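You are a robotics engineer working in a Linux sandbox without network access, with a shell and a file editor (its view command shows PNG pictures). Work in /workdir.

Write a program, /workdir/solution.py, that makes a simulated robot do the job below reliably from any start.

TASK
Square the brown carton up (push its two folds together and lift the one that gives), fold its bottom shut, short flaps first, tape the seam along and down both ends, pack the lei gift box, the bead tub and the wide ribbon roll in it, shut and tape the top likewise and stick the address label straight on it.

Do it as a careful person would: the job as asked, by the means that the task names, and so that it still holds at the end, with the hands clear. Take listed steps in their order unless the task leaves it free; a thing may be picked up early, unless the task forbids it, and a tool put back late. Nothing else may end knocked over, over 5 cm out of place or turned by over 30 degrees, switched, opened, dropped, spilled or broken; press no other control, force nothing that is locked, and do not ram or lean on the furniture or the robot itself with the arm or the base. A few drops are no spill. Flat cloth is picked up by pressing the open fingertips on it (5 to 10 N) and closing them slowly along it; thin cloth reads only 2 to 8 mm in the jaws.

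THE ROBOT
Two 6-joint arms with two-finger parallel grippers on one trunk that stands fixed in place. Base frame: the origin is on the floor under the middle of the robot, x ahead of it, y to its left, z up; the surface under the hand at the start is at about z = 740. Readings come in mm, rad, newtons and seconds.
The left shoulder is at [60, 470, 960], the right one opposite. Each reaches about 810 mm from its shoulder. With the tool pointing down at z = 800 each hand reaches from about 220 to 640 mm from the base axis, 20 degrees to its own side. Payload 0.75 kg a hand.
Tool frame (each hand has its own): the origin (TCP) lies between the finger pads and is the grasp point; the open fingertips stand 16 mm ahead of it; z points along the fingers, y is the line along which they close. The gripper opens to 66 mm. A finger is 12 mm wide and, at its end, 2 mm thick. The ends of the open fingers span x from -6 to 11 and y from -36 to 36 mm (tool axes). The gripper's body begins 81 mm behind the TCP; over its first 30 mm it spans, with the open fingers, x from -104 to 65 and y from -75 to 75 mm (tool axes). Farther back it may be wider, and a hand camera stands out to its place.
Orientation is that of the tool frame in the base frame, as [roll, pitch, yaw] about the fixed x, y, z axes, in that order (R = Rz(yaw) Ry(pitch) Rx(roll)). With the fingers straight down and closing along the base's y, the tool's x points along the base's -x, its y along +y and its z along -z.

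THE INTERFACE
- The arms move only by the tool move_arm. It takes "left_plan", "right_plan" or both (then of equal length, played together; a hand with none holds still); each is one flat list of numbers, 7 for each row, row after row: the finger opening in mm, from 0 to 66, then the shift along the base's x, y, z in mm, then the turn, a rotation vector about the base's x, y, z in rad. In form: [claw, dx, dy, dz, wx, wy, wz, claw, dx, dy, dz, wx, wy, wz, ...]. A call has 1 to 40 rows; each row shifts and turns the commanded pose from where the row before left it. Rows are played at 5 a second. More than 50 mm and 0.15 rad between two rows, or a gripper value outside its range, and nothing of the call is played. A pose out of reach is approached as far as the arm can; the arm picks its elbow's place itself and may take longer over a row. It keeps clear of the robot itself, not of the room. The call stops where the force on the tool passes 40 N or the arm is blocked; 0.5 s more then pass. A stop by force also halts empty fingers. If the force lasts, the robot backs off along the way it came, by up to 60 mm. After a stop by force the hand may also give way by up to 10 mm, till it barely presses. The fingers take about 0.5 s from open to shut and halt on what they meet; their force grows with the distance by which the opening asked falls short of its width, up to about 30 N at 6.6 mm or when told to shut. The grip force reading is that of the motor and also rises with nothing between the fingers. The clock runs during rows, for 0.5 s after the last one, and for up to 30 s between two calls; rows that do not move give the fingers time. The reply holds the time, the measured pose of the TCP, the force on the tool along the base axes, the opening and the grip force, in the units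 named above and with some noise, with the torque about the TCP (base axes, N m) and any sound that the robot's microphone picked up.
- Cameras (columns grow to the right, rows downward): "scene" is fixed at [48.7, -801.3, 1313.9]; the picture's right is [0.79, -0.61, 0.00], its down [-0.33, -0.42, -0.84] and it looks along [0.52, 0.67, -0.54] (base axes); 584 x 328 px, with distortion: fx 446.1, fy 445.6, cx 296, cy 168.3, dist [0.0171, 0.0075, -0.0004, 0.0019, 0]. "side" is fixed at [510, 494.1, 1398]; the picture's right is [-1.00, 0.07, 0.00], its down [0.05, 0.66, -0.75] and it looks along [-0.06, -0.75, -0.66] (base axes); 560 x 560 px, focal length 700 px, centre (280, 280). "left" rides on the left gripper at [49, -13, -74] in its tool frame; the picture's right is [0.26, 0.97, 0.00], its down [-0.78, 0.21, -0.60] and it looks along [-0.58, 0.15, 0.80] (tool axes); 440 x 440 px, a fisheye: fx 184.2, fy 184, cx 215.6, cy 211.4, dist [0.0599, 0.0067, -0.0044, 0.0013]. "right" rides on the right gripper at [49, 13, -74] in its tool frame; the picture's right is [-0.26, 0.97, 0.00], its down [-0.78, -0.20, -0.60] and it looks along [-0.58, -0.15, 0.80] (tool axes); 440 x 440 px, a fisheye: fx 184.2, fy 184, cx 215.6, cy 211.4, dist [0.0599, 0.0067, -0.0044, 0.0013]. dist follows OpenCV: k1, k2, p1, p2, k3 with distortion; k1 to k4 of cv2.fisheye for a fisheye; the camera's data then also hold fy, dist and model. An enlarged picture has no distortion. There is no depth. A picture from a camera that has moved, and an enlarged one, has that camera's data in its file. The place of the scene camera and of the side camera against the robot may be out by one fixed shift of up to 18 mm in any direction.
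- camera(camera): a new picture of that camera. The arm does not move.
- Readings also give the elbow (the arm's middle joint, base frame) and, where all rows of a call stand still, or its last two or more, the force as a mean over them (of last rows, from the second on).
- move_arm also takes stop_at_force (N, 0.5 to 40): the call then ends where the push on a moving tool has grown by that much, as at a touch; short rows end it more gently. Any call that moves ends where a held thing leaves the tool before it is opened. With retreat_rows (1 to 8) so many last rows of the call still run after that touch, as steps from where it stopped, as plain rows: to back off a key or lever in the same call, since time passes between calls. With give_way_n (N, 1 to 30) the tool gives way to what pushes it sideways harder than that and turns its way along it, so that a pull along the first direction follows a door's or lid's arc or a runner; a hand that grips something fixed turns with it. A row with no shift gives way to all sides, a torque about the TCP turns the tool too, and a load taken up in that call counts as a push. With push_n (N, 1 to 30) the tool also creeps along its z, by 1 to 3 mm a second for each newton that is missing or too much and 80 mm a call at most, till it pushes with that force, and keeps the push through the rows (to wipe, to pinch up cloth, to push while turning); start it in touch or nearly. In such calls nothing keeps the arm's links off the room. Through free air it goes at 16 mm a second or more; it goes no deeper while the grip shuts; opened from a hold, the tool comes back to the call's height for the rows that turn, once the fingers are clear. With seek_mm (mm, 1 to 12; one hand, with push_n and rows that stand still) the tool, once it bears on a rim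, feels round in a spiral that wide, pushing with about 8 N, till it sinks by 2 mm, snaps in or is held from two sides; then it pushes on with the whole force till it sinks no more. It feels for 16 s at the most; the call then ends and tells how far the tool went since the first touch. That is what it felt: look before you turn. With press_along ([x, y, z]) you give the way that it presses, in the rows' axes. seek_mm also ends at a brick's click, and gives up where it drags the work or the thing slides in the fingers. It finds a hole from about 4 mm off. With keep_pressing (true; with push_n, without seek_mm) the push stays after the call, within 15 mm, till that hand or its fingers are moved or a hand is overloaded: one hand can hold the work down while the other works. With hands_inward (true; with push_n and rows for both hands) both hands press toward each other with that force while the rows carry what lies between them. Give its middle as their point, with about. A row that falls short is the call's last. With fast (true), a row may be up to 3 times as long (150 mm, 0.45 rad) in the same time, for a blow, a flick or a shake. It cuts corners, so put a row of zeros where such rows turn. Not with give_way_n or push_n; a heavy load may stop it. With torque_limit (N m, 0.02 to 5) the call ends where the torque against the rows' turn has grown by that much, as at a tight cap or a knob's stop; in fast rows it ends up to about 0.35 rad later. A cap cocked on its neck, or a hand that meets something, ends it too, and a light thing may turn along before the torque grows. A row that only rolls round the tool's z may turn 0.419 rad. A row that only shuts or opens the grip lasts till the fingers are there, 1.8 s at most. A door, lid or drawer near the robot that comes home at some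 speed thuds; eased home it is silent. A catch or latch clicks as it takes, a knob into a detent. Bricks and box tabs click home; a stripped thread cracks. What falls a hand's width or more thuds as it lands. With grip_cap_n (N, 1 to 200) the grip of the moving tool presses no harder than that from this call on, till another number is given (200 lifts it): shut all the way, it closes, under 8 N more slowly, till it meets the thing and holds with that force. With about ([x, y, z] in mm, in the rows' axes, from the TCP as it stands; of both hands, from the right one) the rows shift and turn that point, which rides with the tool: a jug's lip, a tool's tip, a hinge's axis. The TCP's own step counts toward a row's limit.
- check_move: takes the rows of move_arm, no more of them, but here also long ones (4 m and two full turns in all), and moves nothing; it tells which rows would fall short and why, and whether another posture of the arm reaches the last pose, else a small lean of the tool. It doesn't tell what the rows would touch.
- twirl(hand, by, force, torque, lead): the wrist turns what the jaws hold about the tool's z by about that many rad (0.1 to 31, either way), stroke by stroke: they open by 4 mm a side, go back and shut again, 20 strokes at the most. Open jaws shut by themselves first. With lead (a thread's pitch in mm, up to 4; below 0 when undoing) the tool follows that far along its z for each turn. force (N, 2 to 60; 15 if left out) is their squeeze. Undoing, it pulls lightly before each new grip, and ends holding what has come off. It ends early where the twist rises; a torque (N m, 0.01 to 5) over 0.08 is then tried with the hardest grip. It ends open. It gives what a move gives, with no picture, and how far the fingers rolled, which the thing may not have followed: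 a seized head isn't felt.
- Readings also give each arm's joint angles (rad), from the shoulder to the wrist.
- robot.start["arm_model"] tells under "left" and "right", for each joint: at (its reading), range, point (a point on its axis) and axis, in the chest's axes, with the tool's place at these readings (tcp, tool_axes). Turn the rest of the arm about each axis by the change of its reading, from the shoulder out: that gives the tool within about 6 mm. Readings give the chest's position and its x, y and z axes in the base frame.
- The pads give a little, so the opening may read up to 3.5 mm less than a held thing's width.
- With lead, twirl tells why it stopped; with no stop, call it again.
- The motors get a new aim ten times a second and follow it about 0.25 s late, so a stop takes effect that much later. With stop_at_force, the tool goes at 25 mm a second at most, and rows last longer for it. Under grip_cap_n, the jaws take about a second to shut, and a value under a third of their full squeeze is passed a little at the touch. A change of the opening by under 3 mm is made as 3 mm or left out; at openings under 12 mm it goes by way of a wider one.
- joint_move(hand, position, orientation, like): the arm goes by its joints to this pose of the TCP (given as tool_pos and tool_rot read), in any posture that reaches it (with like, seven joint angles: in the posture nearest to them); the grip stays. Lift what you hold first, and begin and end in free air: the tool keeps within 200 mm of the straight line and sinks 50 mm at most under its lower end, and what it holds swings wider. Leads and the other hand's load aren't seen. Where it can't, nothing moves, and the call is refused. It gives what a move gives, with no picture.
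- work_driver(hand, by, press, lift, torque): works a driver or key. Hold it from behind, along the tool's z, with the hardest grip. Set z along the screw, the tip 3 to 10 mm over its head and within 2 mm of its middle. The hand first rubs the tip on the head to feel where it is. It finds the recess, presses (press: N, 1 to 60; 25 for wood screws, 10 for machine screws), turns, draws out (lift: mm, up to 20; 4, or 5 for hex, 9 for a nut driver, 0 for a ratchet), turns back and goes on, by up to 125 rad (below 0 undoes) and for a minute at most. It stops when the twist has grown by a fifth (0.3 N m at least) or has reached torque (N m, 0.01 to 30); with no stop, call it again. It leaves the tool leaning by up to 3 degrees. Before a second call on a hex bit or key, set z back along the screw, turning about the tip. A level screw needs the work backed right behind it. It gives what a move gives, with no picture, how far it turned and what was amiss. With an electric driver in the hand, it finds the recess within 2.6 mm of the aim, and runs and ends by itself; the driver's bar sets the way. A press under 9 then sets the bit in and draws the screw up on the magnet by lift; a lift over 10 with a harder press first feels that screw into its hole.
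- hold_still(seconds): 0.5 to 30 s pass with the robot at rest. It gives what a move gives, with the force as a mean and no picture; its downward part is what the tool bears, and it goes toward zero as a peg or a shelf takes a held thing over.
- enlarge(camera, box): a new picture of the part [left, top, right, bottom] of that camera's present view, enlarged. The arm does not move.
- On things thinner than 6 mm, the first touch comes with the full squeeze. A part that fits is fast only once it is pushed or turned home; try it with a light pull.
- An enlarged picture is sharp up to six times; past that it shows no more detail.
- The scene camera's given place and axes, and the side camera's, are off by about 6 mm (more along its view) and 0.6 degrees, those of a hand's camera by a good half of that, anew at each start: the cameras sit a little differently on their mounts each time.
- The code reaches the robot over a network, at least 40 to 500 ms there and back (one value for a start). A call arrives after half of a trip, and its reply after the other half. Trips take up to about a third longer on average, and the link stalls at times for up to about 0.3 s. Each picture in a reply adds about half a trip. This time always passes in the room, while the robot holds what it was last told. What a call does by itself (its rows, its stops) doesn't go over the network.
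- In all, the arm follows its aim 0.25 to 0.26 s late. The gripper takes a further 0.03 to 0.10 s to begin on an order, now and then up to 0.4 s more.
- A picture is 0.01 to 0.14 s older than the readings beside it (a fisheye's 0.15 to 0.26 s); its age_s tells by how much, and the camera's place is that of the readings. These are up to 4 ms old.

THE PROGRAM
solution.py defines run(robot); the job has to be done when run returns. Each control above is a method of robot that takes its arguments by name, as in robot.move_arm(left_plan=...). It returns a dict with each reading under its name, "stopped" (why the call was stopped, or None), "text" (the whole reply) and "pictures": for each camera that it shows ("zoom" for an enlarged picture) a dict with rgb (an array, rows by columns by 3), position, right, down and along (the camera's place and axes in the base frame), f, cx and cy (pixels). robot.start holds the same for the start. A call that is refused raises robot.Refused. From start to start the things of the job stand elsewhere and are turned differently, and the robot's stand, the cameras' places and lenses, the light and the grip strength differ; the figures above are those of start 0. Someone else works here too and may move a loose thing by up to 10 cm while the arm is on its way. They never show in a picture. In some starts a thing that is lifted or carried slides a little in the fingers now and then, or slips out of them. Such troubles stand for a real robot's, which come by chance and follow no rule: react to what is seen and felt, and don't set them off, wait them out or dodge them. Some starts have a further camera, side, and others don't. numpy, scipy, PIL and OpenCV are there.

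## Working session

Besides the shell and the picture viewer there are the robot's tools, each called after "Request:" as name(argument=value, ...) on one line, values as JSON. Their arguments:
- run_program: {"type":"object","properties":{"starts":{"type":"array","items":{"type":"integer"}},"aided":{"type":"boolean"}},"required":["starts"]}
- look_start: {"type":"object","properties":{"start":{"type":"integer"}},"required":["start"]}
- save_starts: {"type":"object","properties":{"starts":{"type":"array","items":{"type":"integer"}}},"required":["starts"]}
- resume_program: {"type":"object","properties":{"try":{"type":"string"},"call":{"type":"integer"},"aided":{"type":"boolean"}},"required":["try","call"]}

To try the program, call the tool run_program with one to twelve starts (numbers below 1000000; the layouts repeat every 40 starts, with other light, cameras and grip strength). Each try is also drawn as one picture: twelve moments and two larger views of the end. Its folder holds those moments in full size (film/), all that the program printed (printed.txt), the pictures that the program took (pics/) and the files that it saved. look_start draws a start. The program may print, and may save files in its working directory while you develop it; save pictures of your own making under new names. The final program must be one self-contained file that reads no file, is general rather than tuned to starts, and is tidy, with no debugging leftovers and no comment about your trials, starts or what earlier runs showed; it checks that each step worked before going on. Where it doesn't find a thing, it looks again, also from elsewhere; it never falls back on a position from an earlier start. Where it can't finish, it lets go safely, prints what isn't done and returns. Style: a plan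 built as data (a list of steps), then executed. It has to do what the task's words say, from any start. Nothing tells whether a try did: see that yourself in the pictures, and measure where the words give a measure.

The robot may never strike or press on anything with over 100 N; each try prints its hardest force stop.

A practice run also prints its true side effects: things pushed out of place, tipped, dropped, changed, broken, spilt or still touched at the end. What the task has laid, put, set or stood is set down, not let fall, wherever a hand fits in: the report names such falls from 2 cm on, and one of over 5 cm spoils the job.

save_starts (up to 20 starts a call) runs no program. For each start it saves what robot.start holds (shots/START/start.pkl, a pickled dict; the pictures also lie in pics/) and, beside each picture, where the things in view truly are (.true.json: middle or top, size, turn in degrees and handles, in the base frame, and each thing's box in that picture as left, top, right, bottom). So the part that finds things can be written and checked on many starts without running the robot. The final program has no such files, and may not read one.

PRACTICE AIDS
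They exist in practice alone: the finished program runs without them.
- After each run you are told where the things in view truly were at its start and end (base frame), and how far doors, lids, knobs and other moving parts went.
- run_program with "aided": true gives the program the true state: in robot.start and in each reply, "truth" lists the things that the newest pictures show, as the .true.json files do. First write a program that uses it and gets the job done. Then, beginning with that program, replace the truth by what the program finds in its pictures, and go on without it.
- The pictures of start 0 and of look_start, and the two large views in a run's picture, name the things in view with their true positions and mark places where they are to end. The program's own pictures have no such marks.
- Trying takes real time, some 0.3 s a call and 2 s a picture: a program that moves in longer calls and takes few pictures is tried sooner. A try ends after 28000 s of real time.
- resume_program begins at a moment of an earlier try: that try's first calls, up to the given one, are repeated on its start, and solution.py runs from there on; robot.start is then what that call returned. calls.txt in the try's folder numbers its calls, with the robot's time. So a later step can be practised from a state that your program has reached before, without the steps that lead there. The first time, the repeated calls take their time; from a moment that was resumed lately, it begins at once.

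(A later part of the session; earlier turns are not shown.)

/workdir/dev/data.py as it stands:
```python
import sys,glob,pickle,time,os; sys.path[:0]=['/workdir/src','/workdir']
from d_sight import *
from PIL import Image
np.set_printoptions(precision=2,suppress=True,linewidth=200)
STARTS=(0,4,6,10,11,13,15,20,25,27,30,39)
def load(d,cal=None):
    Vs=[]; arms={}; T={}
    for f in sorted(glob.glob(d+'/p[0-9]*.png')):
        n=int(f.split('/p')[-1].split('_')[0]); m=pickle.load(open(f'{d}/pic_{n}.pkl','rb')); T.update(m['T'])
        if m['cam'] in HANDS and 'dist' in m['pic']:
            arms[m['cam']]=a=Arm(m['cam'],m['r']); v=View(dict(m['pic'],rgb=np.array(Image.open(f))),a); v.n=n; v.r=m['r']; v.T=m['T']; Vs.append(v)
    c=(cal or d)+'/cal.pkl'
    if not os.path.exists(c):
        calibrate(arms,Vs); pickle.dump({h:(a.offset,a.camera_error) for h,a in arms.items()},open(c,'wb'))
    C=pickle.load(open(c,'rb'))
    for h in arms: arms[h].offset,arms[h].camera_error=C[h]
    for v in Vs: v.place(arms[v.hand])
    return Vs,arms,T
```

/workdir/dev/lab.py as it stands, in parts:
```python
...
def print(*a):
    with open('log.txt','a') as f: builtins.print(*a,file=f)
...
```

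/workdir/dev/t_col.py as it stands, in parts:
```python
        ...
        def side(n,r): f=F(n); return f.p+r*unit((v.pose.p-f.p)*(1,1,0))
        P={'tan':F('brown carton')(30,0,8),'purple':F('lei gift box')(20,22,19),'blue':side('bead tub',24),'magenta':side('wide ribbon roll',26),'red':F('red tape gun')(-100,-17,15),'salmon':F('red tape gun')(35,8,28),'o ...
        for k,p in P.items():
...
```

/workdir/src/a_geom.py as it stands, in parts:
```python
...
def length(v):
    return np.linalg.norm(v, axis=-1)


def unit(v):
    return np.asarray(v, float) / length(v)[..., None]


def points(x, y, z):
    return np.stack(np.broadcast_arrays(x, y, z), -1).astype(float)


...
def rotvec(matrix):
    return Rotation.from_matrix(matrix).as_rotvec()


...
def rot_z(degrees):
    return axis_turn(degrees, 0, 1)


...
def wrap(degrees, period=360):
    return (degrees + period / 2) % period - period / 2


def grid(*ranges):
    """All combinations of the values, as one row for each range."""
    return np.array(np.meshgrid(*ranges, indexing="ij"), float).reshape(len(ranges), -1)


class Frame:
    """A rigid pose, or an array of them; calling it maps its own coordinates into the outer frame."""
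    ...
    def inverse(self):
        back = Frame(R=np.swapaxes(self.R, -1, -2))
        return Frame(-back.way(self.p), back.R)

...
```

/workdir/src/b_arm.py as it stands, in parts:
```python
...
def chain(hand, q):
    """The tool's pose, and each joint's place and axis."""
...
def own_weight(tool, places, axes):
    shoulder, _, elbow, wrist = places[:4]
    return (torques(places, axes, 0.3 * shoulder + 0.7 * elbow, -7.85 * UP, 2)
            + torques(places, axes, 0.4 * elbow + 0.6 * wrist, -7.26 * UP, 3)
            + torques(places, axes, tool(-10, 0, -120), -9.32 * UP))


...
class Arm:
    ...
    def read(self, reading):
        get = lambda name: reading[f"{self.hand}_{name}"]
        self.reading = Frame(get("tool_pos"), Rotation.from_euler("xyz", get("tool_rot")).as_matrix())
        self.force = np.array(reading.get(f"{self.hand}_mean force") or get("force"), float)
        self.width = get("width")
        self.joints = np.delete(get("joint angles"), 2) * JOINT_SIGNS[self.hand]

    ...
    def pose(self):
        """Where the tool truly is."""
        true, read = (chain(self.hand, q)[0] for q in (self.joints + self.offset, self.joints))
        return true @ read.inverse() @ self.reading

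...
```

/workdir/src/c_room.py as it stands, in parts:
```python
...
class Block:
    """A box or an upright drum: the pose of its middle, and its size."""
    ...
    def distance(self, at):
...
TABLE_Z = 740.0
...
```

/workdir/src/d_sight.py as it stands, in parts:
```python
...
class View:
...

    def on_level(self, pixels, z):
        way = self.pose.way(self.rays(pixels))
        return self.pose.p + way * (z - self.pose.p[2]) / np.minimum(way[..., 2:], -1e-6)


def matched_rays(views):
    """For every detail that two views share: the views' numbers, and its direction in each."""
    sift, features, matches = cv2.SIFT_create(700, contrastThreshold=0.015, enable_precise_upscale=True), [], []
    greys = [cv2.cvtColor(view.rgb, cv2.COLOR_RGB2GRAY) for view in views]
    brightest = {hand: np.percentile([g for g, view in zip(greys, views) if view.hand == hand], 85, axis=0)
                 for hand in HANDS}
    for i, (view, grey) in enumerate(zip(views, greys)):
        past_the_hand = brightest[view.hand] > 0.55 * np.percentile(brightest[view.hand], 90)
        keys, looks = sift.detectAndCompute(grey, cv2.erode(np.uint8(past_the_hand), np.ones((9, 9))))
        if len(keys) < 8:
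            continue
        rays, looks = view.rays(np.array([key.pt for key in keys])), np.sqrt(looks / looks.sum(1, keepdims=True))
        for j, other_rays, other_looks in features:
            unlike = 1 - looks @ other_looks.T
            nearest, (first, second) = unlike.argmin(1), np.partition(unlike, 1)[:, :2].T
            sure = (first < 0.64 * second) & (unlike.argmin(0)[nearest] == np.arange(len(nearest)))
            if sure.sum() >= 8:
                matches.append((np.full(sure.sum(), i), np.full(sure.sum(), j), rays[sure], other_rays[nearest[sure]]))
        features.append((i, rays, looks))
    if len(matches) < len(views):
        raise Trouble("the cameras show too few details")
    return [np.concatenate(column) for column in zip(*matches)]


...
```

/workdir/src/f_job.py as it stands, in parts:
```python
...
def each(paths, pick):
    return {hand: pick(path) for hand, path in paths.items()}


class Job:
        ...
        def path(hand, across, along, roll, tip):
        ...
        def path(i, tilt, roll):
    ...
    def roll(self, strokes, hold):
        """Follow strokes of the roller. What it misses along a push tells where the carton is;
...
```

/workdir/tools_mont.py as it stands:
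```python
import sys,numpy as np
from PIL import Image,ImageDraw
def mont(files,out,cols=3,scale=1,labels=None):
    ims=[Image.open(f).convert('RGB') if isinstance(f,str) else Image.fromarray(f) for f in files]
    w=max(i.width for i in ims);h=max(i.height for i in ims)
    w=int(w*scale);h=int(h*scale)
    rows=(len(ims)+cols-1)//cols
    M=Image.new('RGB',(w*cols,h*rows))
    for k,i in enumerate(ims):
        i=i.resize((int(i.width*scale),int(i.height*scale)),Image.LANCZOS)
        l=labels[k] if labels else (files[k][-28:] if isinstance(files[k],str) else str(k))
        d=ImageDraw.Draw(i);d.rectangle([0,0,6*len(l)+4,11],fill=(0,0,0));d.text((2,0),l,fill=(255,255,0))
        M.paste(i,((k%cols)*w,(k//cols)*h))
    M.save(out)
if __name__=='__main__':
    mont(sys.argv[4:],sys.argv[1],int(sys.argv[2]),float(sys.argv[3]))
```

View /workdir/tmp/m.png

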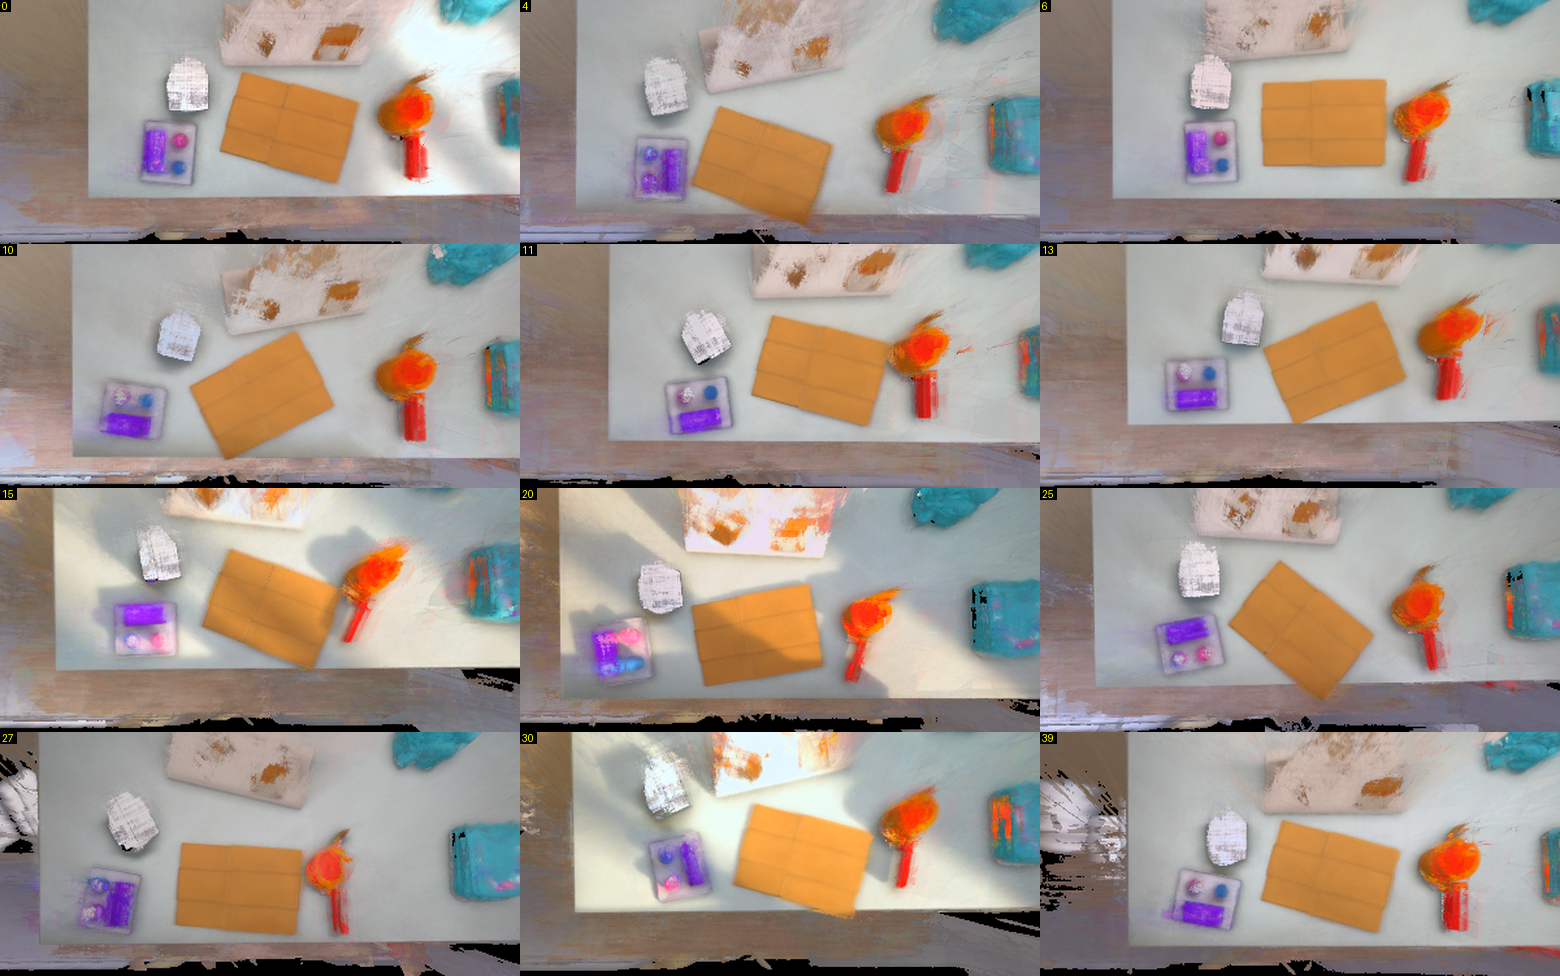

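```bash
cd /workdir
python3 - <<'E'
s=open('src/d_sight.py').read()
old=s[s.index("def matched_rays"):s.index("        if len(keys) < 8:")]
new='''def past_the_hand(views, hand):
    """The pixels of a camera that its own open hand does not hide."""
    brightest = np.percentile([view.rgb[..., 1] for view in views if view.hand == hand], 85, axis=0)
    return cv2.erode(np.uint8(brightest > 0.55 * np.percentile(brightest, 90)), np.ones((9, 9)))


def matched_rays(views):
    """For every detail that two views share: the views' numbers, and its direction in each."""
    sift, features, matches = cv2.SIFT_create(700, contrastThreshold=0.015, enable_precise_upscale=True), [], []
    clear = {hand: past_the_hand(views, hand) for hand in HANDS}
    for i, view in enumerate(views):
        keys, looks = sift.detectAndCompute(cv2.cvtColor(view.rgb, cv2.COLOR_RGB2GRAY), clear[view.hand])
'''
open('src/d_sight.py','w').write(s.replace(old,new))
E
cat > src/e_eyes.py <<'E'
from d_sight import *

# ---------------------------------------------------------------- finding things

LABEL = (114, 76)
# Hue (degrees) and depth of the colours, against the table's.
TINTS = {"brown": (-45, 0.12), "red": (-3, 0.24), "pink": (29, 0.12), "purple": (65, 0.16), "blue": (120, 0.08)}
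FACES = np.array([[0, 1, 3, 2], [4, 5, 7, 6], [0, 1, 5, 4], [2, 3, 7, 6], [0, 2, 6, 4], [1, 3, 7, 5]])
PLAN_STEP = 4
PLAN = np.meshgrid(np.arange(140, 820, PLAN_STEP), np.arange(-900, 500, PLAN_STEP), indexing="ij")


def part(middle, size, round=False):
    return Block(Frame(middle), size, round)


@dataclass
class Shape:
    """How a thing looks: its colour, its height on the table, its parts of that colour and those without it."""
    colour: str
    height: float
    parts: list
    blanks: list = ()

    def at(self, pose):
        return [[replace(block, pose=pose @ block.pose) for block in blocks] for blocks in (self.parts, self.blanks)]


SHAPES = {
    "flat carton": Shape("brown", 6, [part((0, 0, 0), (372, 251, 8))]),
    "gift box": Shape("purple", 23, [part((0, 0, 0), (125, 52, 38))]),
    "bead tub": Shape("blue", 27, [part((0, 0, 0), (48, 48, 46), True)], [part((0, 0, 23), (39, 39, 1), True)]),
    "ribbon roll": Shape("pink", 24, [part((0, 0, 0), (52, 52, 40), True)], [part((0, 0, 20), (52, 52, 1), True)]),
    "label": Shape("dark", 75, [part((26, 0, -37), (118, 120, 75))], [part((0, 0, 0), (*LABEL, 1))]),
    "gun": Shape("red", 29, [part((-94.5, -17, 0), (120, 24, 32)), part((35.5, 8.5, 25), (74, 74, 1), True)]),
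    "table edge": Shape("table", 0, [part((8, 0, 0), (16, 900, 1))], [part((-8, 0, 0), (16, 900, 1))]),
    "leaflet": Shape("paper", 0, [part((12, 0, 0), (24, 420, 1))], [part((-12, 0, 0), (24, 420, 1))])}


def outlines(block):
    """A block's faces as rows of points, close enough together to follow the lens."""
    if block.round:
        rims = [block.pose((rot_z(np.arange(0, 360, 18))[..., 0] + z * UP) * block.size / 2) for z in (-1, 1)]
        return rims + list(np.stack(rims + [np.roll(rim, 1, 0) for rim in rims[::-1]], 1))
    corners = block.corners()[FACES]
    return np.linspace(corners, np.roll(corners, -1, 1), 6, endpoint=False, axis=2).reshape(6, -1, 3)


def silhouettes(views, parts, blanks=()):
    faces = [(face, paint) for paint, blocks in ((1, parts), (0, blanks)) for b in blocks for face in outlines(b)]
    corners, ends = np.concatenate([face for face, _ in faces]), np.cumsum([len(face) for face, _ in faces])
    for view in views:
        mask, pixels = np.zeros(view.rgb.shape[:2], np.uint8), np.int32(view.pixels(corners) * 16)
        for (face, paint), end in zip(faces, ends):
            cv2.fillPoly(mask, [pixels[end - len(face):end]], paint, shift=4)
        yield mask


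def climb(score, steps):
    """The values near zero with the best score, found by ever shorter steps."""
    best = np.zeros(len(steps))
    top, random = score(best), np.random.default_rng(0)
    for scale in (8, 4, 4, 2, 2, 1, 1, 0.5):
        ways = np.vstack([np.eye(len(steps)), unit(random.normal(size=(5, len(steps))))]) * steps * scale
        for step in np.stack([ways, -ways], 1).reshape(-1, len(steps)):
            while (tried := score(best + step)) > top:
                best, top = best + step, tried
    return best


class Eyes:
    def __init__(self, arms, room):
        self.arms, self.room, self.white, self.clear = arms, room, {}, {}

    def balance(self, views):
        """Learn how each camera shows the table, and what its hand hides."""
        table = points(*grid(range(320, 600, 15), range(-600, 300, 15)), TABLE_Z)[None]
        for hand in HANDS:
            seen = np.concatenate([view.sample(view.rgb, table)[0] for view in views if view.hand == hand])
            low, high = seen.min(1), seen.max(1)
            self.white[hand] = np.median(seen[(low > 110) & (high < 250) & (low > 0.75 * high)], 0)
            self.clear[hand] = past_the_hand(views, hand)

    def likeness(self, view, colour):
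        """For each pixel: up to 1 where it shows a colour, down to -1 where not, 0 where that is unknown."""
        red, green, blue = rgb = np.moveaxis(np.float32(view.rgb / self.white[view.hand]), -1, 0)
        tint, light = ((red - green) + 1j * (blue - green)) / (rgb.sum(0) + 0.05), rgb.max(0)
        if colour == "dark":
            return np.clip((0.72 - light) * 4 - 15 * np.maximum(abs(tint) - 0.06, 0), -1, 1) * self.clear[view.hand]
        if colour in TINTS:
            hue, depth = TINTS[colour]
            tint = tint * np.exp(-1j * np.radians(hue)) / depth
            like = 2 * (tint.real - 2.5 * np.maximum(abs(tint.imag) - 0.12 * abs(tint), 0)) - 1
            like = np.where((abs(tint) > 1.5) & (colour == "brown"), 0, like)
        else:
            rosy = (tint.real + tint.imag) / 0.008
            like = (1 - abs(rosy) if colour == "table" else rosy - 1) * (abs(tint) < 0.08) * (view.rgb.max(-1) < 252)
        hidden = (light < 0.15) | ((light < 0.5) & (like < 0))
        return np.float32(np.clip(like, -1, 1) * ~hidden)

    def search(self, views, name, yaws):
        """The pose in which a shape best covers its colour in a plan of the table."""
        shape, found = SHAPES[name], []
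        plan = points(*PLAN, TABLE_Z + shape.height)
        seen = np.array([view.sample(self.likeness(view, shape.colour), plan) for view in views])
        seen = seen.sum(0) / ((seen != 0).sum(0) + len(views) / 10)
        reach = max(length(block.corners()).max() for block in shape.parts) // PLAN_STEP * PLAN_STEP
        near = points(*np.meshgrid(*[np.arange(-reach, reach + 1, PLAN_STEP)] * 2, indexing="ij"), 0)
        for yaw in yaws:
            stencil = np.zeros(near.shape[:2])
            for weight, blocks in zip((1, -1), shape.at(Frame(R=rot_z(yaw)))):
                for block in blocks:
                    stencil += (weight - stencil) * np.clip(1 - block.distance(near) / PLAN_STEP, 0, 1)
            match = cv2.filter2D(seen, -1, stencil / abs(stencil).sum(), borderType=cv2.BORDER_CONSTANT)
            found.append((match.max(), Frame(plan.reshape(-1, 3)[match.argmax()], rot_z(yaw))))
        self.match, pose = max(found, key=lambda pair: pair[0])
        return pose

    def fit(self, views, colour, model, steps, doubt=np.inf):
        """The values with which model(*values) best covers a colour, and how well it does so (0 to 1)."""
        likes = [np.float32(self.likeness(view, colour)) for view in views]

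        def score(values):
            masks = silhouettes(views, *model(*values))
            cover = sum(cv2.mean(like, mask)[0] * cv2.countNonZero(mask) for like, mask in zip(likes, masks))
            return cover - 20 * np.sum((values / doubt) ** 2)

        values, right, wrong = climb(score, steps), 0, 30
        for like, mask in zip(likes, silhouettes(views, *model(*values))):
            beside = cv2.dilate(mask, np.ones((15, 15))) > mask
            right += np.sum(like[mask > 0] > 0)
            wrong += np.sum(like[mask > 0] < 0) + np.sum(like[beside] > 0)
        return values, right / (right + wrong)

    def locate(self, views, name, pose):
        shape = SHAPES[name]
        posed = lambda x, y, yaw=0: pose @ Frame((x, y, 0), rot_z(yaw))
        values, quality = self.fit(views, shape.colour, lambda *v: shape.at(posed(*v)),
                                   (1, 1) if shape.parts[0].round else (1, 1, 0.5))
        return posed(*values), quality
E
python3 - <<'E'
s=open('/workdir/src/d_sight.py').read()
old=s[s.index("    def on_level"):s.index("def past_the_hand")]
s=s.replace(old,'''    def sample(self, image, at):
        return cv2.remap(image, np.float32(self.pixels(at)), None, cv2.INTER_LINEAR)


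''')
open('/workdir/src/d_sight.py','w').write(s)
E
cat > dev/t_find.py <<'E'
from data import *
from e_eyes import *
np.set_printoptions(precision=1)
N={'flat carton':'brown carton','gift box':'lei gift box','bead tub':'bead tub','ribbon roll':'wide ribbon roll','label':'address label','gun':'red tape gun','leaflet':'carton leaflet','table edge':None}
def true(T,n):
    if not N[n]: return Frame()
    t=T[N[n]]; F=Frame(t['centre'],rot_z(t['yaw']))
    return F@{'flat carton':Frame((75,0,0)),'label':Frame(R=rot_z(90)),'leaflet':Frame((0,-96,0),rot_z(90))}.get(n,Frame())
def best(Vs,p,k=6): return sorted(Vs,key=lambda v:length(v.pose.p-p)+2*length(v.pixels(p)-(216,130)))[:k]
if __name__=='__main__':
  for s in STARTS:
    Vs,arms,T=load(f'/workdir/runs/109_start{s}'); E=Eyes(arms,None); E.balance(Vs); o=f'{s:2d}'; t0=time.time()
    for n in N:
        yaws={'bead tub':[0],'ribbon roll':[0],'table edge':np.arange(-8,8.1,.5),'leaflet':range(-30,31,2),'flat carton':range(-180,0,10),'gift box':range(-180,0,10)}.get(n,range(0,360,10))
        P=E.search(Vs,n,yaws); q=0; G=true(T,n)
        if n not in('leaflet','table edge'): P,q=E.locate(best(Vs,P.p),n,P)
        d=G.inverse()@P; o+=f" {n[:3]}({d.p[0]:.0f},{d.p[1]:.0f},{wrap(d.yaw,180)*(len(yaws)>1):.1f}){E.match*100:.0f}/{q*100:.0f}"
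    print(o,'%.0fs'%(time.time()-t0))
E
cd dev && time python3 -W ignore t_find.py
```

```text
 0 fla(-1,0,0.2)72/97 gif(-2,2,0.4)50/87 bea(-2,1,0.0)16/74 rib(-243,-204,0.0)-1/0 lab(-3,2,0.7)64/72 gun(-179,-44,4.4)71/56 lea(-1,-4,0.0)43/0 tab(240,-120,0.5)40/0 9s
 4 fla(5,-1,-0.7)75/98 gif(0,2,-1.5)66/79 bea(-2,2,0.0)1/69 rib(105,314,0.0)-2/0 lab(1,-5,0.1)60/76 gun(-188,-48,3.2)71/71 lea(-0,-2,-1.0)37/0 tab(192,-32,-0.5)41/0 9s
 6 fla(1,-5,-0.5)76/97 gif(-5,0,0.2)41/84 bea(-5,-1,-0.0)19/73 rib(-294,-248,0.0)-2/0 lab(-6,-1,0.8)61/71 gun(-189,-39,1.1)71/56 lea(-346,-109,-5.0)37/0 tab(236,-72,-0.5)45/0 8s
10 fla(1,-1,0.3)74/97 gif(-2,1,-0.6)65/88 bea(-1,-0,-0.0)32/70 rib(-400,131,-0.0)-1/3 lab(1,-3,0.6)62/74 gun(-2,-1,0.3)69/88 lea(-1,-3,0.0)27/0 tab(192,-168,0.0)36/0 8s
11 fla(1,-2,-0.2)72/97 gif(1,1,-0.7)65/86 bea(1,0,0.0)26/74 rib(-3,267,-0.0)-0/0 lab(-2,1,1.8)63/76 gun(-2,0,1.8)73/87 lea(-346,51,-17.0)41/0 tab(240,-128,-0.5)54/0 8sTraceback (most recent call last):
  File "/workdir/dev/t_find.py", line 15, in <module>
    P=E.search(Vs,n,yaws); q=0; G=true(T,n)
                                  ~~~~^^^^^
  File "/workdir/dev/t_find.py", line 7, in true
    t=T[N[n]]; F=Frame(t['centre'],rot_z(t['yaw']))
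      ~^^^^^^
KeyError: 'carton leaflet'

real	0m52.560s
user	0m52.484s
sys	0m0.244s
```

```bash
cd /workdir && python3 - <<'E'
s=open('src/e_eyes.py').read()
s=s.replace('''    def search(self, views, name, yaws):''','''    def search(self, views, name, yaws, ahead=(160, 800)):''')
s=s.replace('''        plan = points(*PLAN, TABLE_Z + shape.height)
''','''        plan = points(np.arange(*ahead, PLAN_STEP)[:, None], np.arange(-900, 500, PLAN_STEP), TABLE_Z + shape.height)
''')
s=s.replace('''PLAN = np.meshgrid(np.arange(140, 820, PLAN_STEP), np.arange(-900, 500, PLAN_STEP), indexing="ij")
''','')
s=s.replace('''        seen = seen.sum(0) / ((seen != 0).sum(0) + len(views) / 10)
''','''        seen = seen.clip(-(shape.colour not in TINTS)).sum(0) / ((seen != 0).sum(0) + len(views) / 10)
''')
s=s.replace('''                    stencil += (weight - stencil) * np.clip(1 - block.distance(near) / PLAN_STEP, 0, 1)
''','''                    outside = block.distance(near + (weight > 0) * block.pose.p * UP)
                    stencil += (weight - stencil) * np.clip(1 - outside / PLAN_STEP, 0, 1)
''')
open('src/e_eyes.py','w').write(s)
s=open('dev/t_find.py').read()
s=s.replace("if not N[n]: return","if N[n] not in T: return").replace("E.search(Vs,n,yaws)","E.search(Vs,n,yaws,{'leaflet':(520,800),'table edge':(140,400)}.get(n,(160,800)))")
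open('dev/t_find.py','w').write(s)
E
cd dev && time python3 -W ignore t_find.py
```

```text
 0 fla(-1,0,0.2)76/97 gif(-2,2,0.4)62/87 bea(-2,1,0.0)47/74 rib(-2,1,0.0)31/69 lab(-3,2,0.7)64/72 gun(4,1,2.4)58/82 lea(-1,-4,0.0)43/0 tab(240,-120,0.5)40/0 9s
 4 fla(5,-1,-0.7)75/98 gif(0,2,-1.5)71/79 bea(-2,2,0.0)35/69 rib(-1,2,0.0)20/62 lab(1,-5,0.1)60/76 gun(-2,-6,0.9)58/86 lea(-0,-2,-1.0)37/0 tab(192,-32,-0.5)41/0 9s
 6 fla(1,-5,-0.5)77/97 gif(-5,0,0.2)58/84 bea(-5,-1,-0.0)49/73 rib(-4,-1,0.0)32/70 lab(-6,-1,0.8)61/71 gun(-3,-2,0.5)55/86 lea(1,-43,1.0)33/0 tab(236,-72,-0.5)45/0 9s
10 fla(1,-1,0.3)76/97 gif(-1,1,-0.4)69/88 bea(-1,-0,-0.0)49/70 rib(-2,0,-0.0)20/69 lab(1,-3,0.6)62/74 gun(-2,-1,0.7)56/88 lea(-1,-3,0.0)27/0 tab(192,-168,0.0)36/0 9s
11 fla(1,-2,-0.2)75/97 gif(1,1,-0.7)69/86 bea(1,0,0.0)52/74 rib(0,-1,-0.0)20/76 lab(-2,1,1.8)63/76 gun(-2,0,1.5)56/86 lea(1,-3,1.0)37/0 tab(240,-128,-0.5)54/0 9s
13 fla(0,6,1.0)73/97 gif(3,-1,0.4)67/84 bea(3,-3,0.0)54/68 rib(2,-1,-0.0)19/71 lab(3,5,1.3)60/79 gun(9,7,1.0)54/83 lea(732,-304,-4.0)35/0 tab(296,-120,0.5)54/0 8s
15 fla(-6,-1,0.5)78/96 gif(-2,-2,0.2)67/77 bea(-2,-2,0.0)36/72 rib(-1,1,-0.0)28/68 lab(-0,4,2.4)63/77 gun(2,7,1.0)53/84 lea(796,-544,0.0)25/0 tab(292,-164,0.5)19/0 9s
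20 fla(2,6,0.0)78/97 gif(3,-2,1.2)57/89 bea(3,-2,-0.0)41/70 rib(5,-1,0.0)35/63 lab(2,1,1.5)56/77 gun(8,3,1.5)62/88 lea(8,4,1.0)30/0 tab(200,28,0.5)16/0 9s
25 fla(-3,-1,1.7)76/98 gif(-5,-2,0.4)69/84 bea(-4,-4,0.0)40/68 rib(-2,-2,0.0)31/66 lab(-3,7,2.2)62/76 gun(9,2,2.3)57/86 lea(688,-104,-4.0)36/0 tab(244,-44,0.5)43/0 9s
27 fla(-1,5,0.8)76/97 gif(-2,-1,0.5)74/89 bea(-2,-1,0.0)37/78 rib(-2,-2,0.0)21/76 lab(3,2,1.8)64/75 gun(9,1,0.9)61/87 lea(7,1,0.0)39/0 tab(196,28,0.5)49/0 8s
30 fla(-3,8,0.4)79/96 gif(-4,1,0.2)70/81 bea(-4,0,-0.0)38/67 rib(-3,2,-0.0)21/64 lab(11,1,0.8)53/73 gun(16,3,1.1)53/83 lea(21,-469,-12.0)30/0 tab(284,96,0.5)9/0 8s
39 fla(-1,-4,-0.3)72/97 gif(1,4,-0.2)70/77 bea(0,3,-0.0)49/68 rib(1,3,-0.0)21/70 lab(-4,2,0.4)64/74 gun(-1,1,0.5)54/87 lea(1,0,0.0)35/0 tab(184,-196,-0.5)30/0 8s
real	1m49.526s
user	1m49.245s
sys	0m0.326s
```

```bash
cd /workdir && ls runs/107_start16/pics | grep right | grep png | tr '\n' ' '; python3 tools_mont.py tmp/m.png 3 1.1 $(ls runs/107_start16/pics/*right.png | awk 'NR==2||NR==5||NR==9||NR==13||NR==17||NR==21')
```

```text
517_right.png 528_right.png 536_right.png 538_right.png 541_right.png 543_right.png 545_right.png 547_right.png 549_right.png 551_right.png 553_right.png 555_right.png 557_right.png 564_right.png 566_right.png 568_right.png 570_right.png 572_right.png 574_right.png 576_right.png 584_right.png 586_right.png 588_right.png 590_right.png 
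```

View /workdir/tmp/m.png

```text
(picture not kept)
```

```bash
cd /workdir; cat dev/sfm2.py | cut -c1-260; cat > dev/t_pv.py <<'E'
from t_find import *
for s in STARTS:
    Vs,arms,T=load(f'/workdir/runs/109_start{s}'); st=pickle.load(open(f'/workdir/shots/{s}/start.pkl','rb'))
    print(s,st['chest position'],st['arm_model']['left']['joints'][0]['point'] if 'joints' in st['arm_model']['left'] else '',*[a.offset*1000 for a in arms.values()],*[a.camera_error.p for a in arms.values()],np.std([v.mount.p for v in Vs if v.hand=='left'],0))
    if s not in(30,13): continue
    E=Eyes(arms,None); E.balance(Vs)
    for n in ('gun','flat carton','gift box'):
        G=true(T,n); print('   ',n,*[v.hand[0]+str((E.locate([v],n,G)[0].p-G.p)[:2].round()) for v in best(Vs,G.p,9)])
E
cd dev && python3 -W ignore t_pv.py
```

```text
import sys; sys.path.insert(0,'/workdir/dev')
from sfm import *
from scipy.optimize import least_squares
def prep(P,M):
    for p in P:
        if p['cam'] in HANDS:
            h=p['cam']; a=Arm(h,p['r']); p['q']=a.q; p['tool']=a.pose; p['mount']=a.pose.inverse()@p['F']; p['w']=own_weight(*chain(h,a.q))
    I,J,A,B=[],[],[],[]
    for i,j,a,b in M:
        e=epi(P[i]['G'],P[j]['G'],P[i]['ray'][a],P[j]['ray'][b])[0]; g=abs(e)<0.005
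        if g.sum()<6 or g.mean()<0.4: continue
        I+=[i]*g.sum(); J+=[j]*g.sum(); A.append(P[i]['ray'][a[g]]); B.append(P[j]['ray'][b[g]])
    return np.array(I),np.array(J),np.vstack(A),np.vstack(B)
def epiall(Fs,D):
    I,J,A,B=D; R=np.array([F.R for F in Fs]); p=np.array([F.p for F in Fs])
    a=np.einsum('nij,nj->ni',R[I],A); b=np.einsum('nij,nj->ni',R[J],B); t=p[J]-p[I]; t/=np.linalg.norm(t,axis=1)[:,None]
    na=np.cross(t,a); nb=np.cross(t,b); return (na*b).sum(1)/np.sqrt((na**2).sum(1)+(nb**2).sum(1)+1e-9)
def truetool(p,y):
    return pert(Frame(),np.r_[y[24:27],0,0,0])@chain(p['cam'],p['q']+(y[:6]+y[6:12]*p['w']/1000+y[18:24]*np.tanh(p['w']/50))/1000)[0]
N=27
def poses(P,x):
    Fs=[]
    for p in P:
        c=p['cam']
        if c in HANDS:
            y=x[N*HANDS.index(c):][:N]; Fs.append(truetool(p,y)@pert(p['mount'],y[12:18]))
        else: Fs.append(pert(p['F'],x[2*N+6*(c=='side'):][:6]))
    return Fs
if __name__=='__main__':
  for s in (16,37,13):
    P,M=pickle.load(open(f'/workdir/tmp/sfm{s}.pkl','rb')); D=prep(P,M)
    print(s,'free',1000*np.median(abs(epiall([p['G'] for p in P],D))))
    for name,fl,bl,bs in (('off',0,0,0),('flex',1,0,0),('flex+bl',1,1,0),('all',1,1,1)):
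        sg=np.r_[np.tile(np.r_[[60]*6,np.array([0,10,10,30,30,30])*fl,[3]*3,[7]*3,np.array([0,0,0,10,10,10])*bl,[5*bs]*3],2),np.tile([12,12,12,12,12,12],2)]+1e-6
        f=lambda u: np.r_[(lambda e:np.sign(e)*np.sqrt(2*np.log1p(e*e/2)))(epiall(poses(P,u*sg),D)/0.001),u]
        r=least_squares(f,np.zeros(len(sg)),max_nfev=25); x=r.x*sg
        print(' ',name,'%.3f'%(1000*np.median(abs(epiall(poses(P,x),D)))),int(r.cost))
        if name in('off','flex+bl','all'):
          for k in (0,1): y=x[N*k:][:N]; print('    off',y[:6],'flex',y[7:12],'mount',y[12:18],'bl',y[21:24],'base',y[24:27])
          print('    fixed',x[2*N:])
        pickle.dump(x,open(f'/workdir/tmp/cal{s}_{name}.pkl','wb'))
0 [-0.1, -0.2, 959.9]  [ -6.    5.1   0.7  22.7   7.2 -63.9] [ 35.    6.3  -1.3 -92.4 -11.1  45.9] [ 1.9 -0.9 -4.4] [4.5 0.  4.4] [0.4 0.7 0.3]
4 [0.1, -0.1, 960.1]  [-21.8   0.7  -8.5  36.9  -5.7 -27.1] [  25.9   -7.9    5.7 -101.2   12.8  -13.2] [1.5 1.4 4.6] [-1.8 -1.  -2.5] [0.8 0.7 0.5]
6 [0.1, 0.1, 959.9]  [  6.3  -6.    6.6 -22.2  20.6 -31. ] [ 0.7 -1.2 -3.3 -5.6 40.1 15.2] [3.3 1.3 1.4] [ 1.7 -1.1 -0.9] [0.4 0.4 0.4]
10 [0.1, 0.1, 960.1]  [  7.2  -3.1  -1.  -29.5   6.3 -27.7] [ -0.5  -1.2  -0.1 -11.   12.   26.5] [-0.3  2.2 -4.1] [-2.   4.3  0.9] [0.7 0.7 0.6]
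11 [-0.1, 0.1, 959.9]  [-20.    5.7  -2.7  53.7  -2.3  32.6] [-12.7  -5.3   9.4  29.1  -0.4  32.3] [1.  0.7 1.3] [ 1.4 -0.2  0.3] [0.7 0.6 0.4]
13 [-0.1, 0.0, 960.0]  [ 20.4  -1.4   0.1 -35.9   5.5  57.9] [ 13.8   0.1   0.2 -17.4 -26.9 -21.9] [-0.4  1.6  1.1] [ -2.    1.3 -13.8] [0.5 0.5 0.3]
    gun r[10.  5.] r[11.  4.] r[11.  5.] r[10.  5.] r[12. -1.] r[13.  5.] r[10.  6.] r[16.  7.] r[11.  7.]
    flat carton r[7. 1.] r[8. 3.] r[5. 3.] r[4. 2.] r[7. 1.] r[5. 0.] r[9. 2.] r[11.  3.] r[7. 5.]
    gift box l[1. 3.] l[3. 3.] l[-5.  2.] l[0. 3.] l[1. 2.] l[1. 2.] l[2. 3.] l[1. 3.] l[2. 3.]
15 [0.0, 0.1, 960.0]  [ 24.   -8.2   8.7 -39.   20.5  -9.7] [-8.5 -0.4 -9.2 54.4  3.6 23.9] [-3.1 -2.7 -6.9] [0.1 0.8 3.8] [0.7 0.7 0.4]
20 [0.0, 0.1, 960.1]  [ 37.6   0.4   0.5 -93.5 -14.2  46.5] [ -6.1   1.2   4.5  18.5 -39.6  37.6] [ 0.6  2.4 -3.2] [0.3 0.5 0.7] [0.3 0.5 0.5]
25 [0.1, 0.0, 960.0]  [ 9.  -3.1  2.7 13.2 35.8 23.2] [  46.6    2.    -2.5 -105.   -25.   -54.3] [-3.7  4.2  5.3] [-1.9  1.2 -4.2] [0.5 0.4 0.3]
27 [0.1, -0.0, 959.9]  [ 18.4  -1.4   1.7 -30.1  -3.3 -45.6] [ 19.    3.4  -4.5 -42.2 -38.6 -32.6] [ 3.  -3.3 -4.6] [0.2 0.5 1.5] [0.6 0.5 0.4]
30 [-0.1, 0.1, 960.0]  [ 17.3 -16.3   8.5 -23.5  -2.9 -66.9] [ 20.9  -4.  -13.7 -40.2 -25.   36.6] [-0.2  1.9  4.9] [-2.3 -0.1  0.7] [0.6 0.4 0.5]
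    gun r[14.  1.] r[19.  0.] r[19. -2.] r[14.  1.] r[16. -2.] r[14. -0.] r[19. -6.] r[14. -9.] r[21. -2.]
    flat carton r[ 9. -3.] r[7. 2.] r[10.  0.] r[ 9. -3.] r[ 6. -9.] r[ 7. -2.] r[-2.  4.] r[7. 2.] r[12. 13.]
    gift box l[ 2. -3.] l[4. 0.] l[9. 1.] l[4. 0.] l[8. 1.] l[  5. -11.] l[4. 1.] l[4. 1.] l[ 5. -2.]
39 [0.0, 0.1, 960.1]  [ -0.5   1.4  -6.3   9.4  28.6 -14.4] [ -2.1  -0.8  -7.8  13.6  32.3 -61.3] [ 0.6 -2.6  1.9] [ 0.5 -2.4 -0.7] [0.5 0.6 0.3]
```

```bash
cd /workdir/dev && cat > t_rich.py <<'E'
from t_find import *
def data(s):
    Vs,arms,T=load(f'/workdir/runs/109_start{s}'); f=f'/workdir/tmp/match{s}.pkl'
    if not os.path.exists(f): pickle.dump(matched_rays(Vs),open(f,'wb'))
    return Vs,arms,T,pickle.load(open(f,'rb'))
def twists(v,arm):
    """small motions (shift of camera, turn) per unit of each parameter"""
    q=v.joints+arm.offset; tool,pl,ax=chain(v.hand,q); c=v.pose.p; w=own_weight(tool,pl,ax); Z=np.zeros(3)
    R=lambda a,p:np.r_[np.cross(a,c-p),a]/1000; S=lambda a:np.r_[a,Z]
    up=unit(pl[2]-pl[1])
    return dict(off=[R(a,p) for a,p in zip(ax,pl)],cp=[S(a) for a in v.pose.R.T],cr=[R(a,c) for a in v.pose.R.T],
      base=[S(a) for a in np.eye(3)],tilt=[R(a,pl[0]) for a in np.eye(3)[:2]],lat=[S(ax[1]),S(ax[4])],link=[S(up),S(ax[3])],
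      skew=[R(up,pl[2]),R(np.cross(ax[2],ax[3]),pl[2]),R(np.cross(ax[3],ax[4]),pl[3]),R(np.cross(ax[4],ax[5]),pl[3])],
      flex=[R(ax[i],pl[i])*w[i]/k for i,k in((1,6000),(2,3000),(3,500),(4,500))],
      bl=[R(ax[i],pl[i])*np.tanh(w[i]/30) for i in(3,4,5)],
      gain=[R(ax[i],pl[i])*(q[i]-(0,0.3,1.3,0,0,0)[i]) for i in range(6)],
      sin=[R(ax[i],pl[i])*f(q[i]) for i in range(6) for f in(np.sin,np.cos)])
def miss(p,R,M):
    I,J,A,B=M; a=np.einsum('nij,nj->ni',R[I],A); b=np.einsum('nij,nj->ni',R[J],B); t=unit(p[J]-p[I]); pl=np.cross(t,a),np.cross(t,b)
    return (pl[0]*b).sum(1)/(length(np.hstack(pl))+1e-6)
def solve(Vs,arms,M,pri):
    TW=[twists(v,arms[v.hand]) for v in Vs]; sg=np.concatenate([np.broadcast_to(pri[k],len(TW[0][k])) for k in pri]); n=len(sg)
    D=np.zeros((len(Vs),6,2*n))
    for i,(v,t) in enumerate(zip(Vs,TW)): D[i,:,n*HANDS.index(v.hand):][:,:n]=np.concatenate([t[k] for k in pri]).T*sg
    p0=np.array([v.pose.p for v in Vs]); R0=np.array([v.pose.R for v in Vs])
    u0=np.concatenate([np.r_[arms[h].offset*1000,arms[h].camera_error.p,rotvec(arms[h].camera_error.R)*1000,np.zeros(n-12)]/sg for h in HANDS])
    def P(u): d=D@u; return p0+d[:,:3],rot(d[:,3:])@R0
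    k=abs(miss(p0,R0,M))<0.03; M=[m[k] for m in M]; u=np.zeros(2*n); pair=M[0]*len(Vs)+M[1]
    m0=miss(*P(u),M); Jm=np.array([(miss(*P(0.01*e),M)-m0)/0.01 for e in np.eye(2*n)])
    for sc in (8,6,4,3,2,2,2,2):
        sc/=1000; m=miss(*P(u),M); w=1/(1+(m/sc)**2)**2; w*=(np.bincount(pair,w)/np.maximum(np.bincount(pair),12))[pair]/sc**2
        u-=np.linalg.solve((Jm*w)@Jm.T+np.eye(2*n),Jm@(w*m)+u+u0)
    m=miss(*P(u),M)
    return np.log1p((m/0.002)**2).mean(),((u+u0).reshape(2,-1)*sg),P(u),len(m)
B=dict(off=50,cp=(3,3,7),cr=6); X=dict(base=15,tilt=20,lat=15,link=10,skew=30,flex=15,bl=15,gain=20,sin=20)
if __name__=='__main__':
  print(*X)
  for s in STARTS:
    Vs,arms,T,M=data(s); r=solve(Vs,arms,M,B)
    print(s,r[3],'%.3f'%r[0],*['%.3f'%solve(Vs,arms,M,dict(B,**{k:X[k]}))[0] for k in X],'all %.3f'%solve(Vs,arms,M,dict(B,**X))[0])
E
time python3 -W ignore t_rich.py
```

```text
base tilt lat link skew flex bl gain sin
0 16359 0.856 0.844 0.843 0.853 0.842 0.851 0.846 0.853 0.846 0.838 all 0.812
4 12103 1.028 1.016 1.015 1.014 1.014 1.026 1.016 1.027 1.014 1.011 all 0.979
6 15881 0.877 0.872 0.859 0.877 0.870 0.872 0.864 0.867 0.865 0.860 all 0.835
10 11162 1.035 1.030 1.027 1.030 1.030 1.032 1.027 1.031 1.030 1.024 all 0.996
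11 14172 0.836 0.820 0.819 0.834 0.829 0.829 0.823 0.828 0.823 0.819 all 0.802
13 14196 0.903 0.902 0.902 0.902 0.901 0.902 0.899 0.900 0.899 0.898 all 0.889
15 12201 1.021 0.992 1.015 1.013 0.991 1.013 1.004 1.018 0.999 0.991 all 0.959
20 9625 1.119 1.108 1.112 1.114 1.103 1.117 1.109 1.119 1.102 1.099 all 1.062
25 13089 0.870 0.868 0.856 0.863 0.866 0.865 0.861 0.867 0.858 0.851 all 0.821
27 14136 0.852 0.847 0.845 0.849 0.848 0.845 0.846 0.850 0.845 0.842 all 0.823
30 13303 1.040 1.037 1.028 1.037 1.037 1.031 1.028 1.032 1.034 1.030 all 1.008
39 16464 0.783 0.780 0.775 0.778 0.781 0.779 0.779 0.782 0.778 0.774 all 0.762
real	1m3.963s
user	1m51.818s
sys	0m4.867s
```

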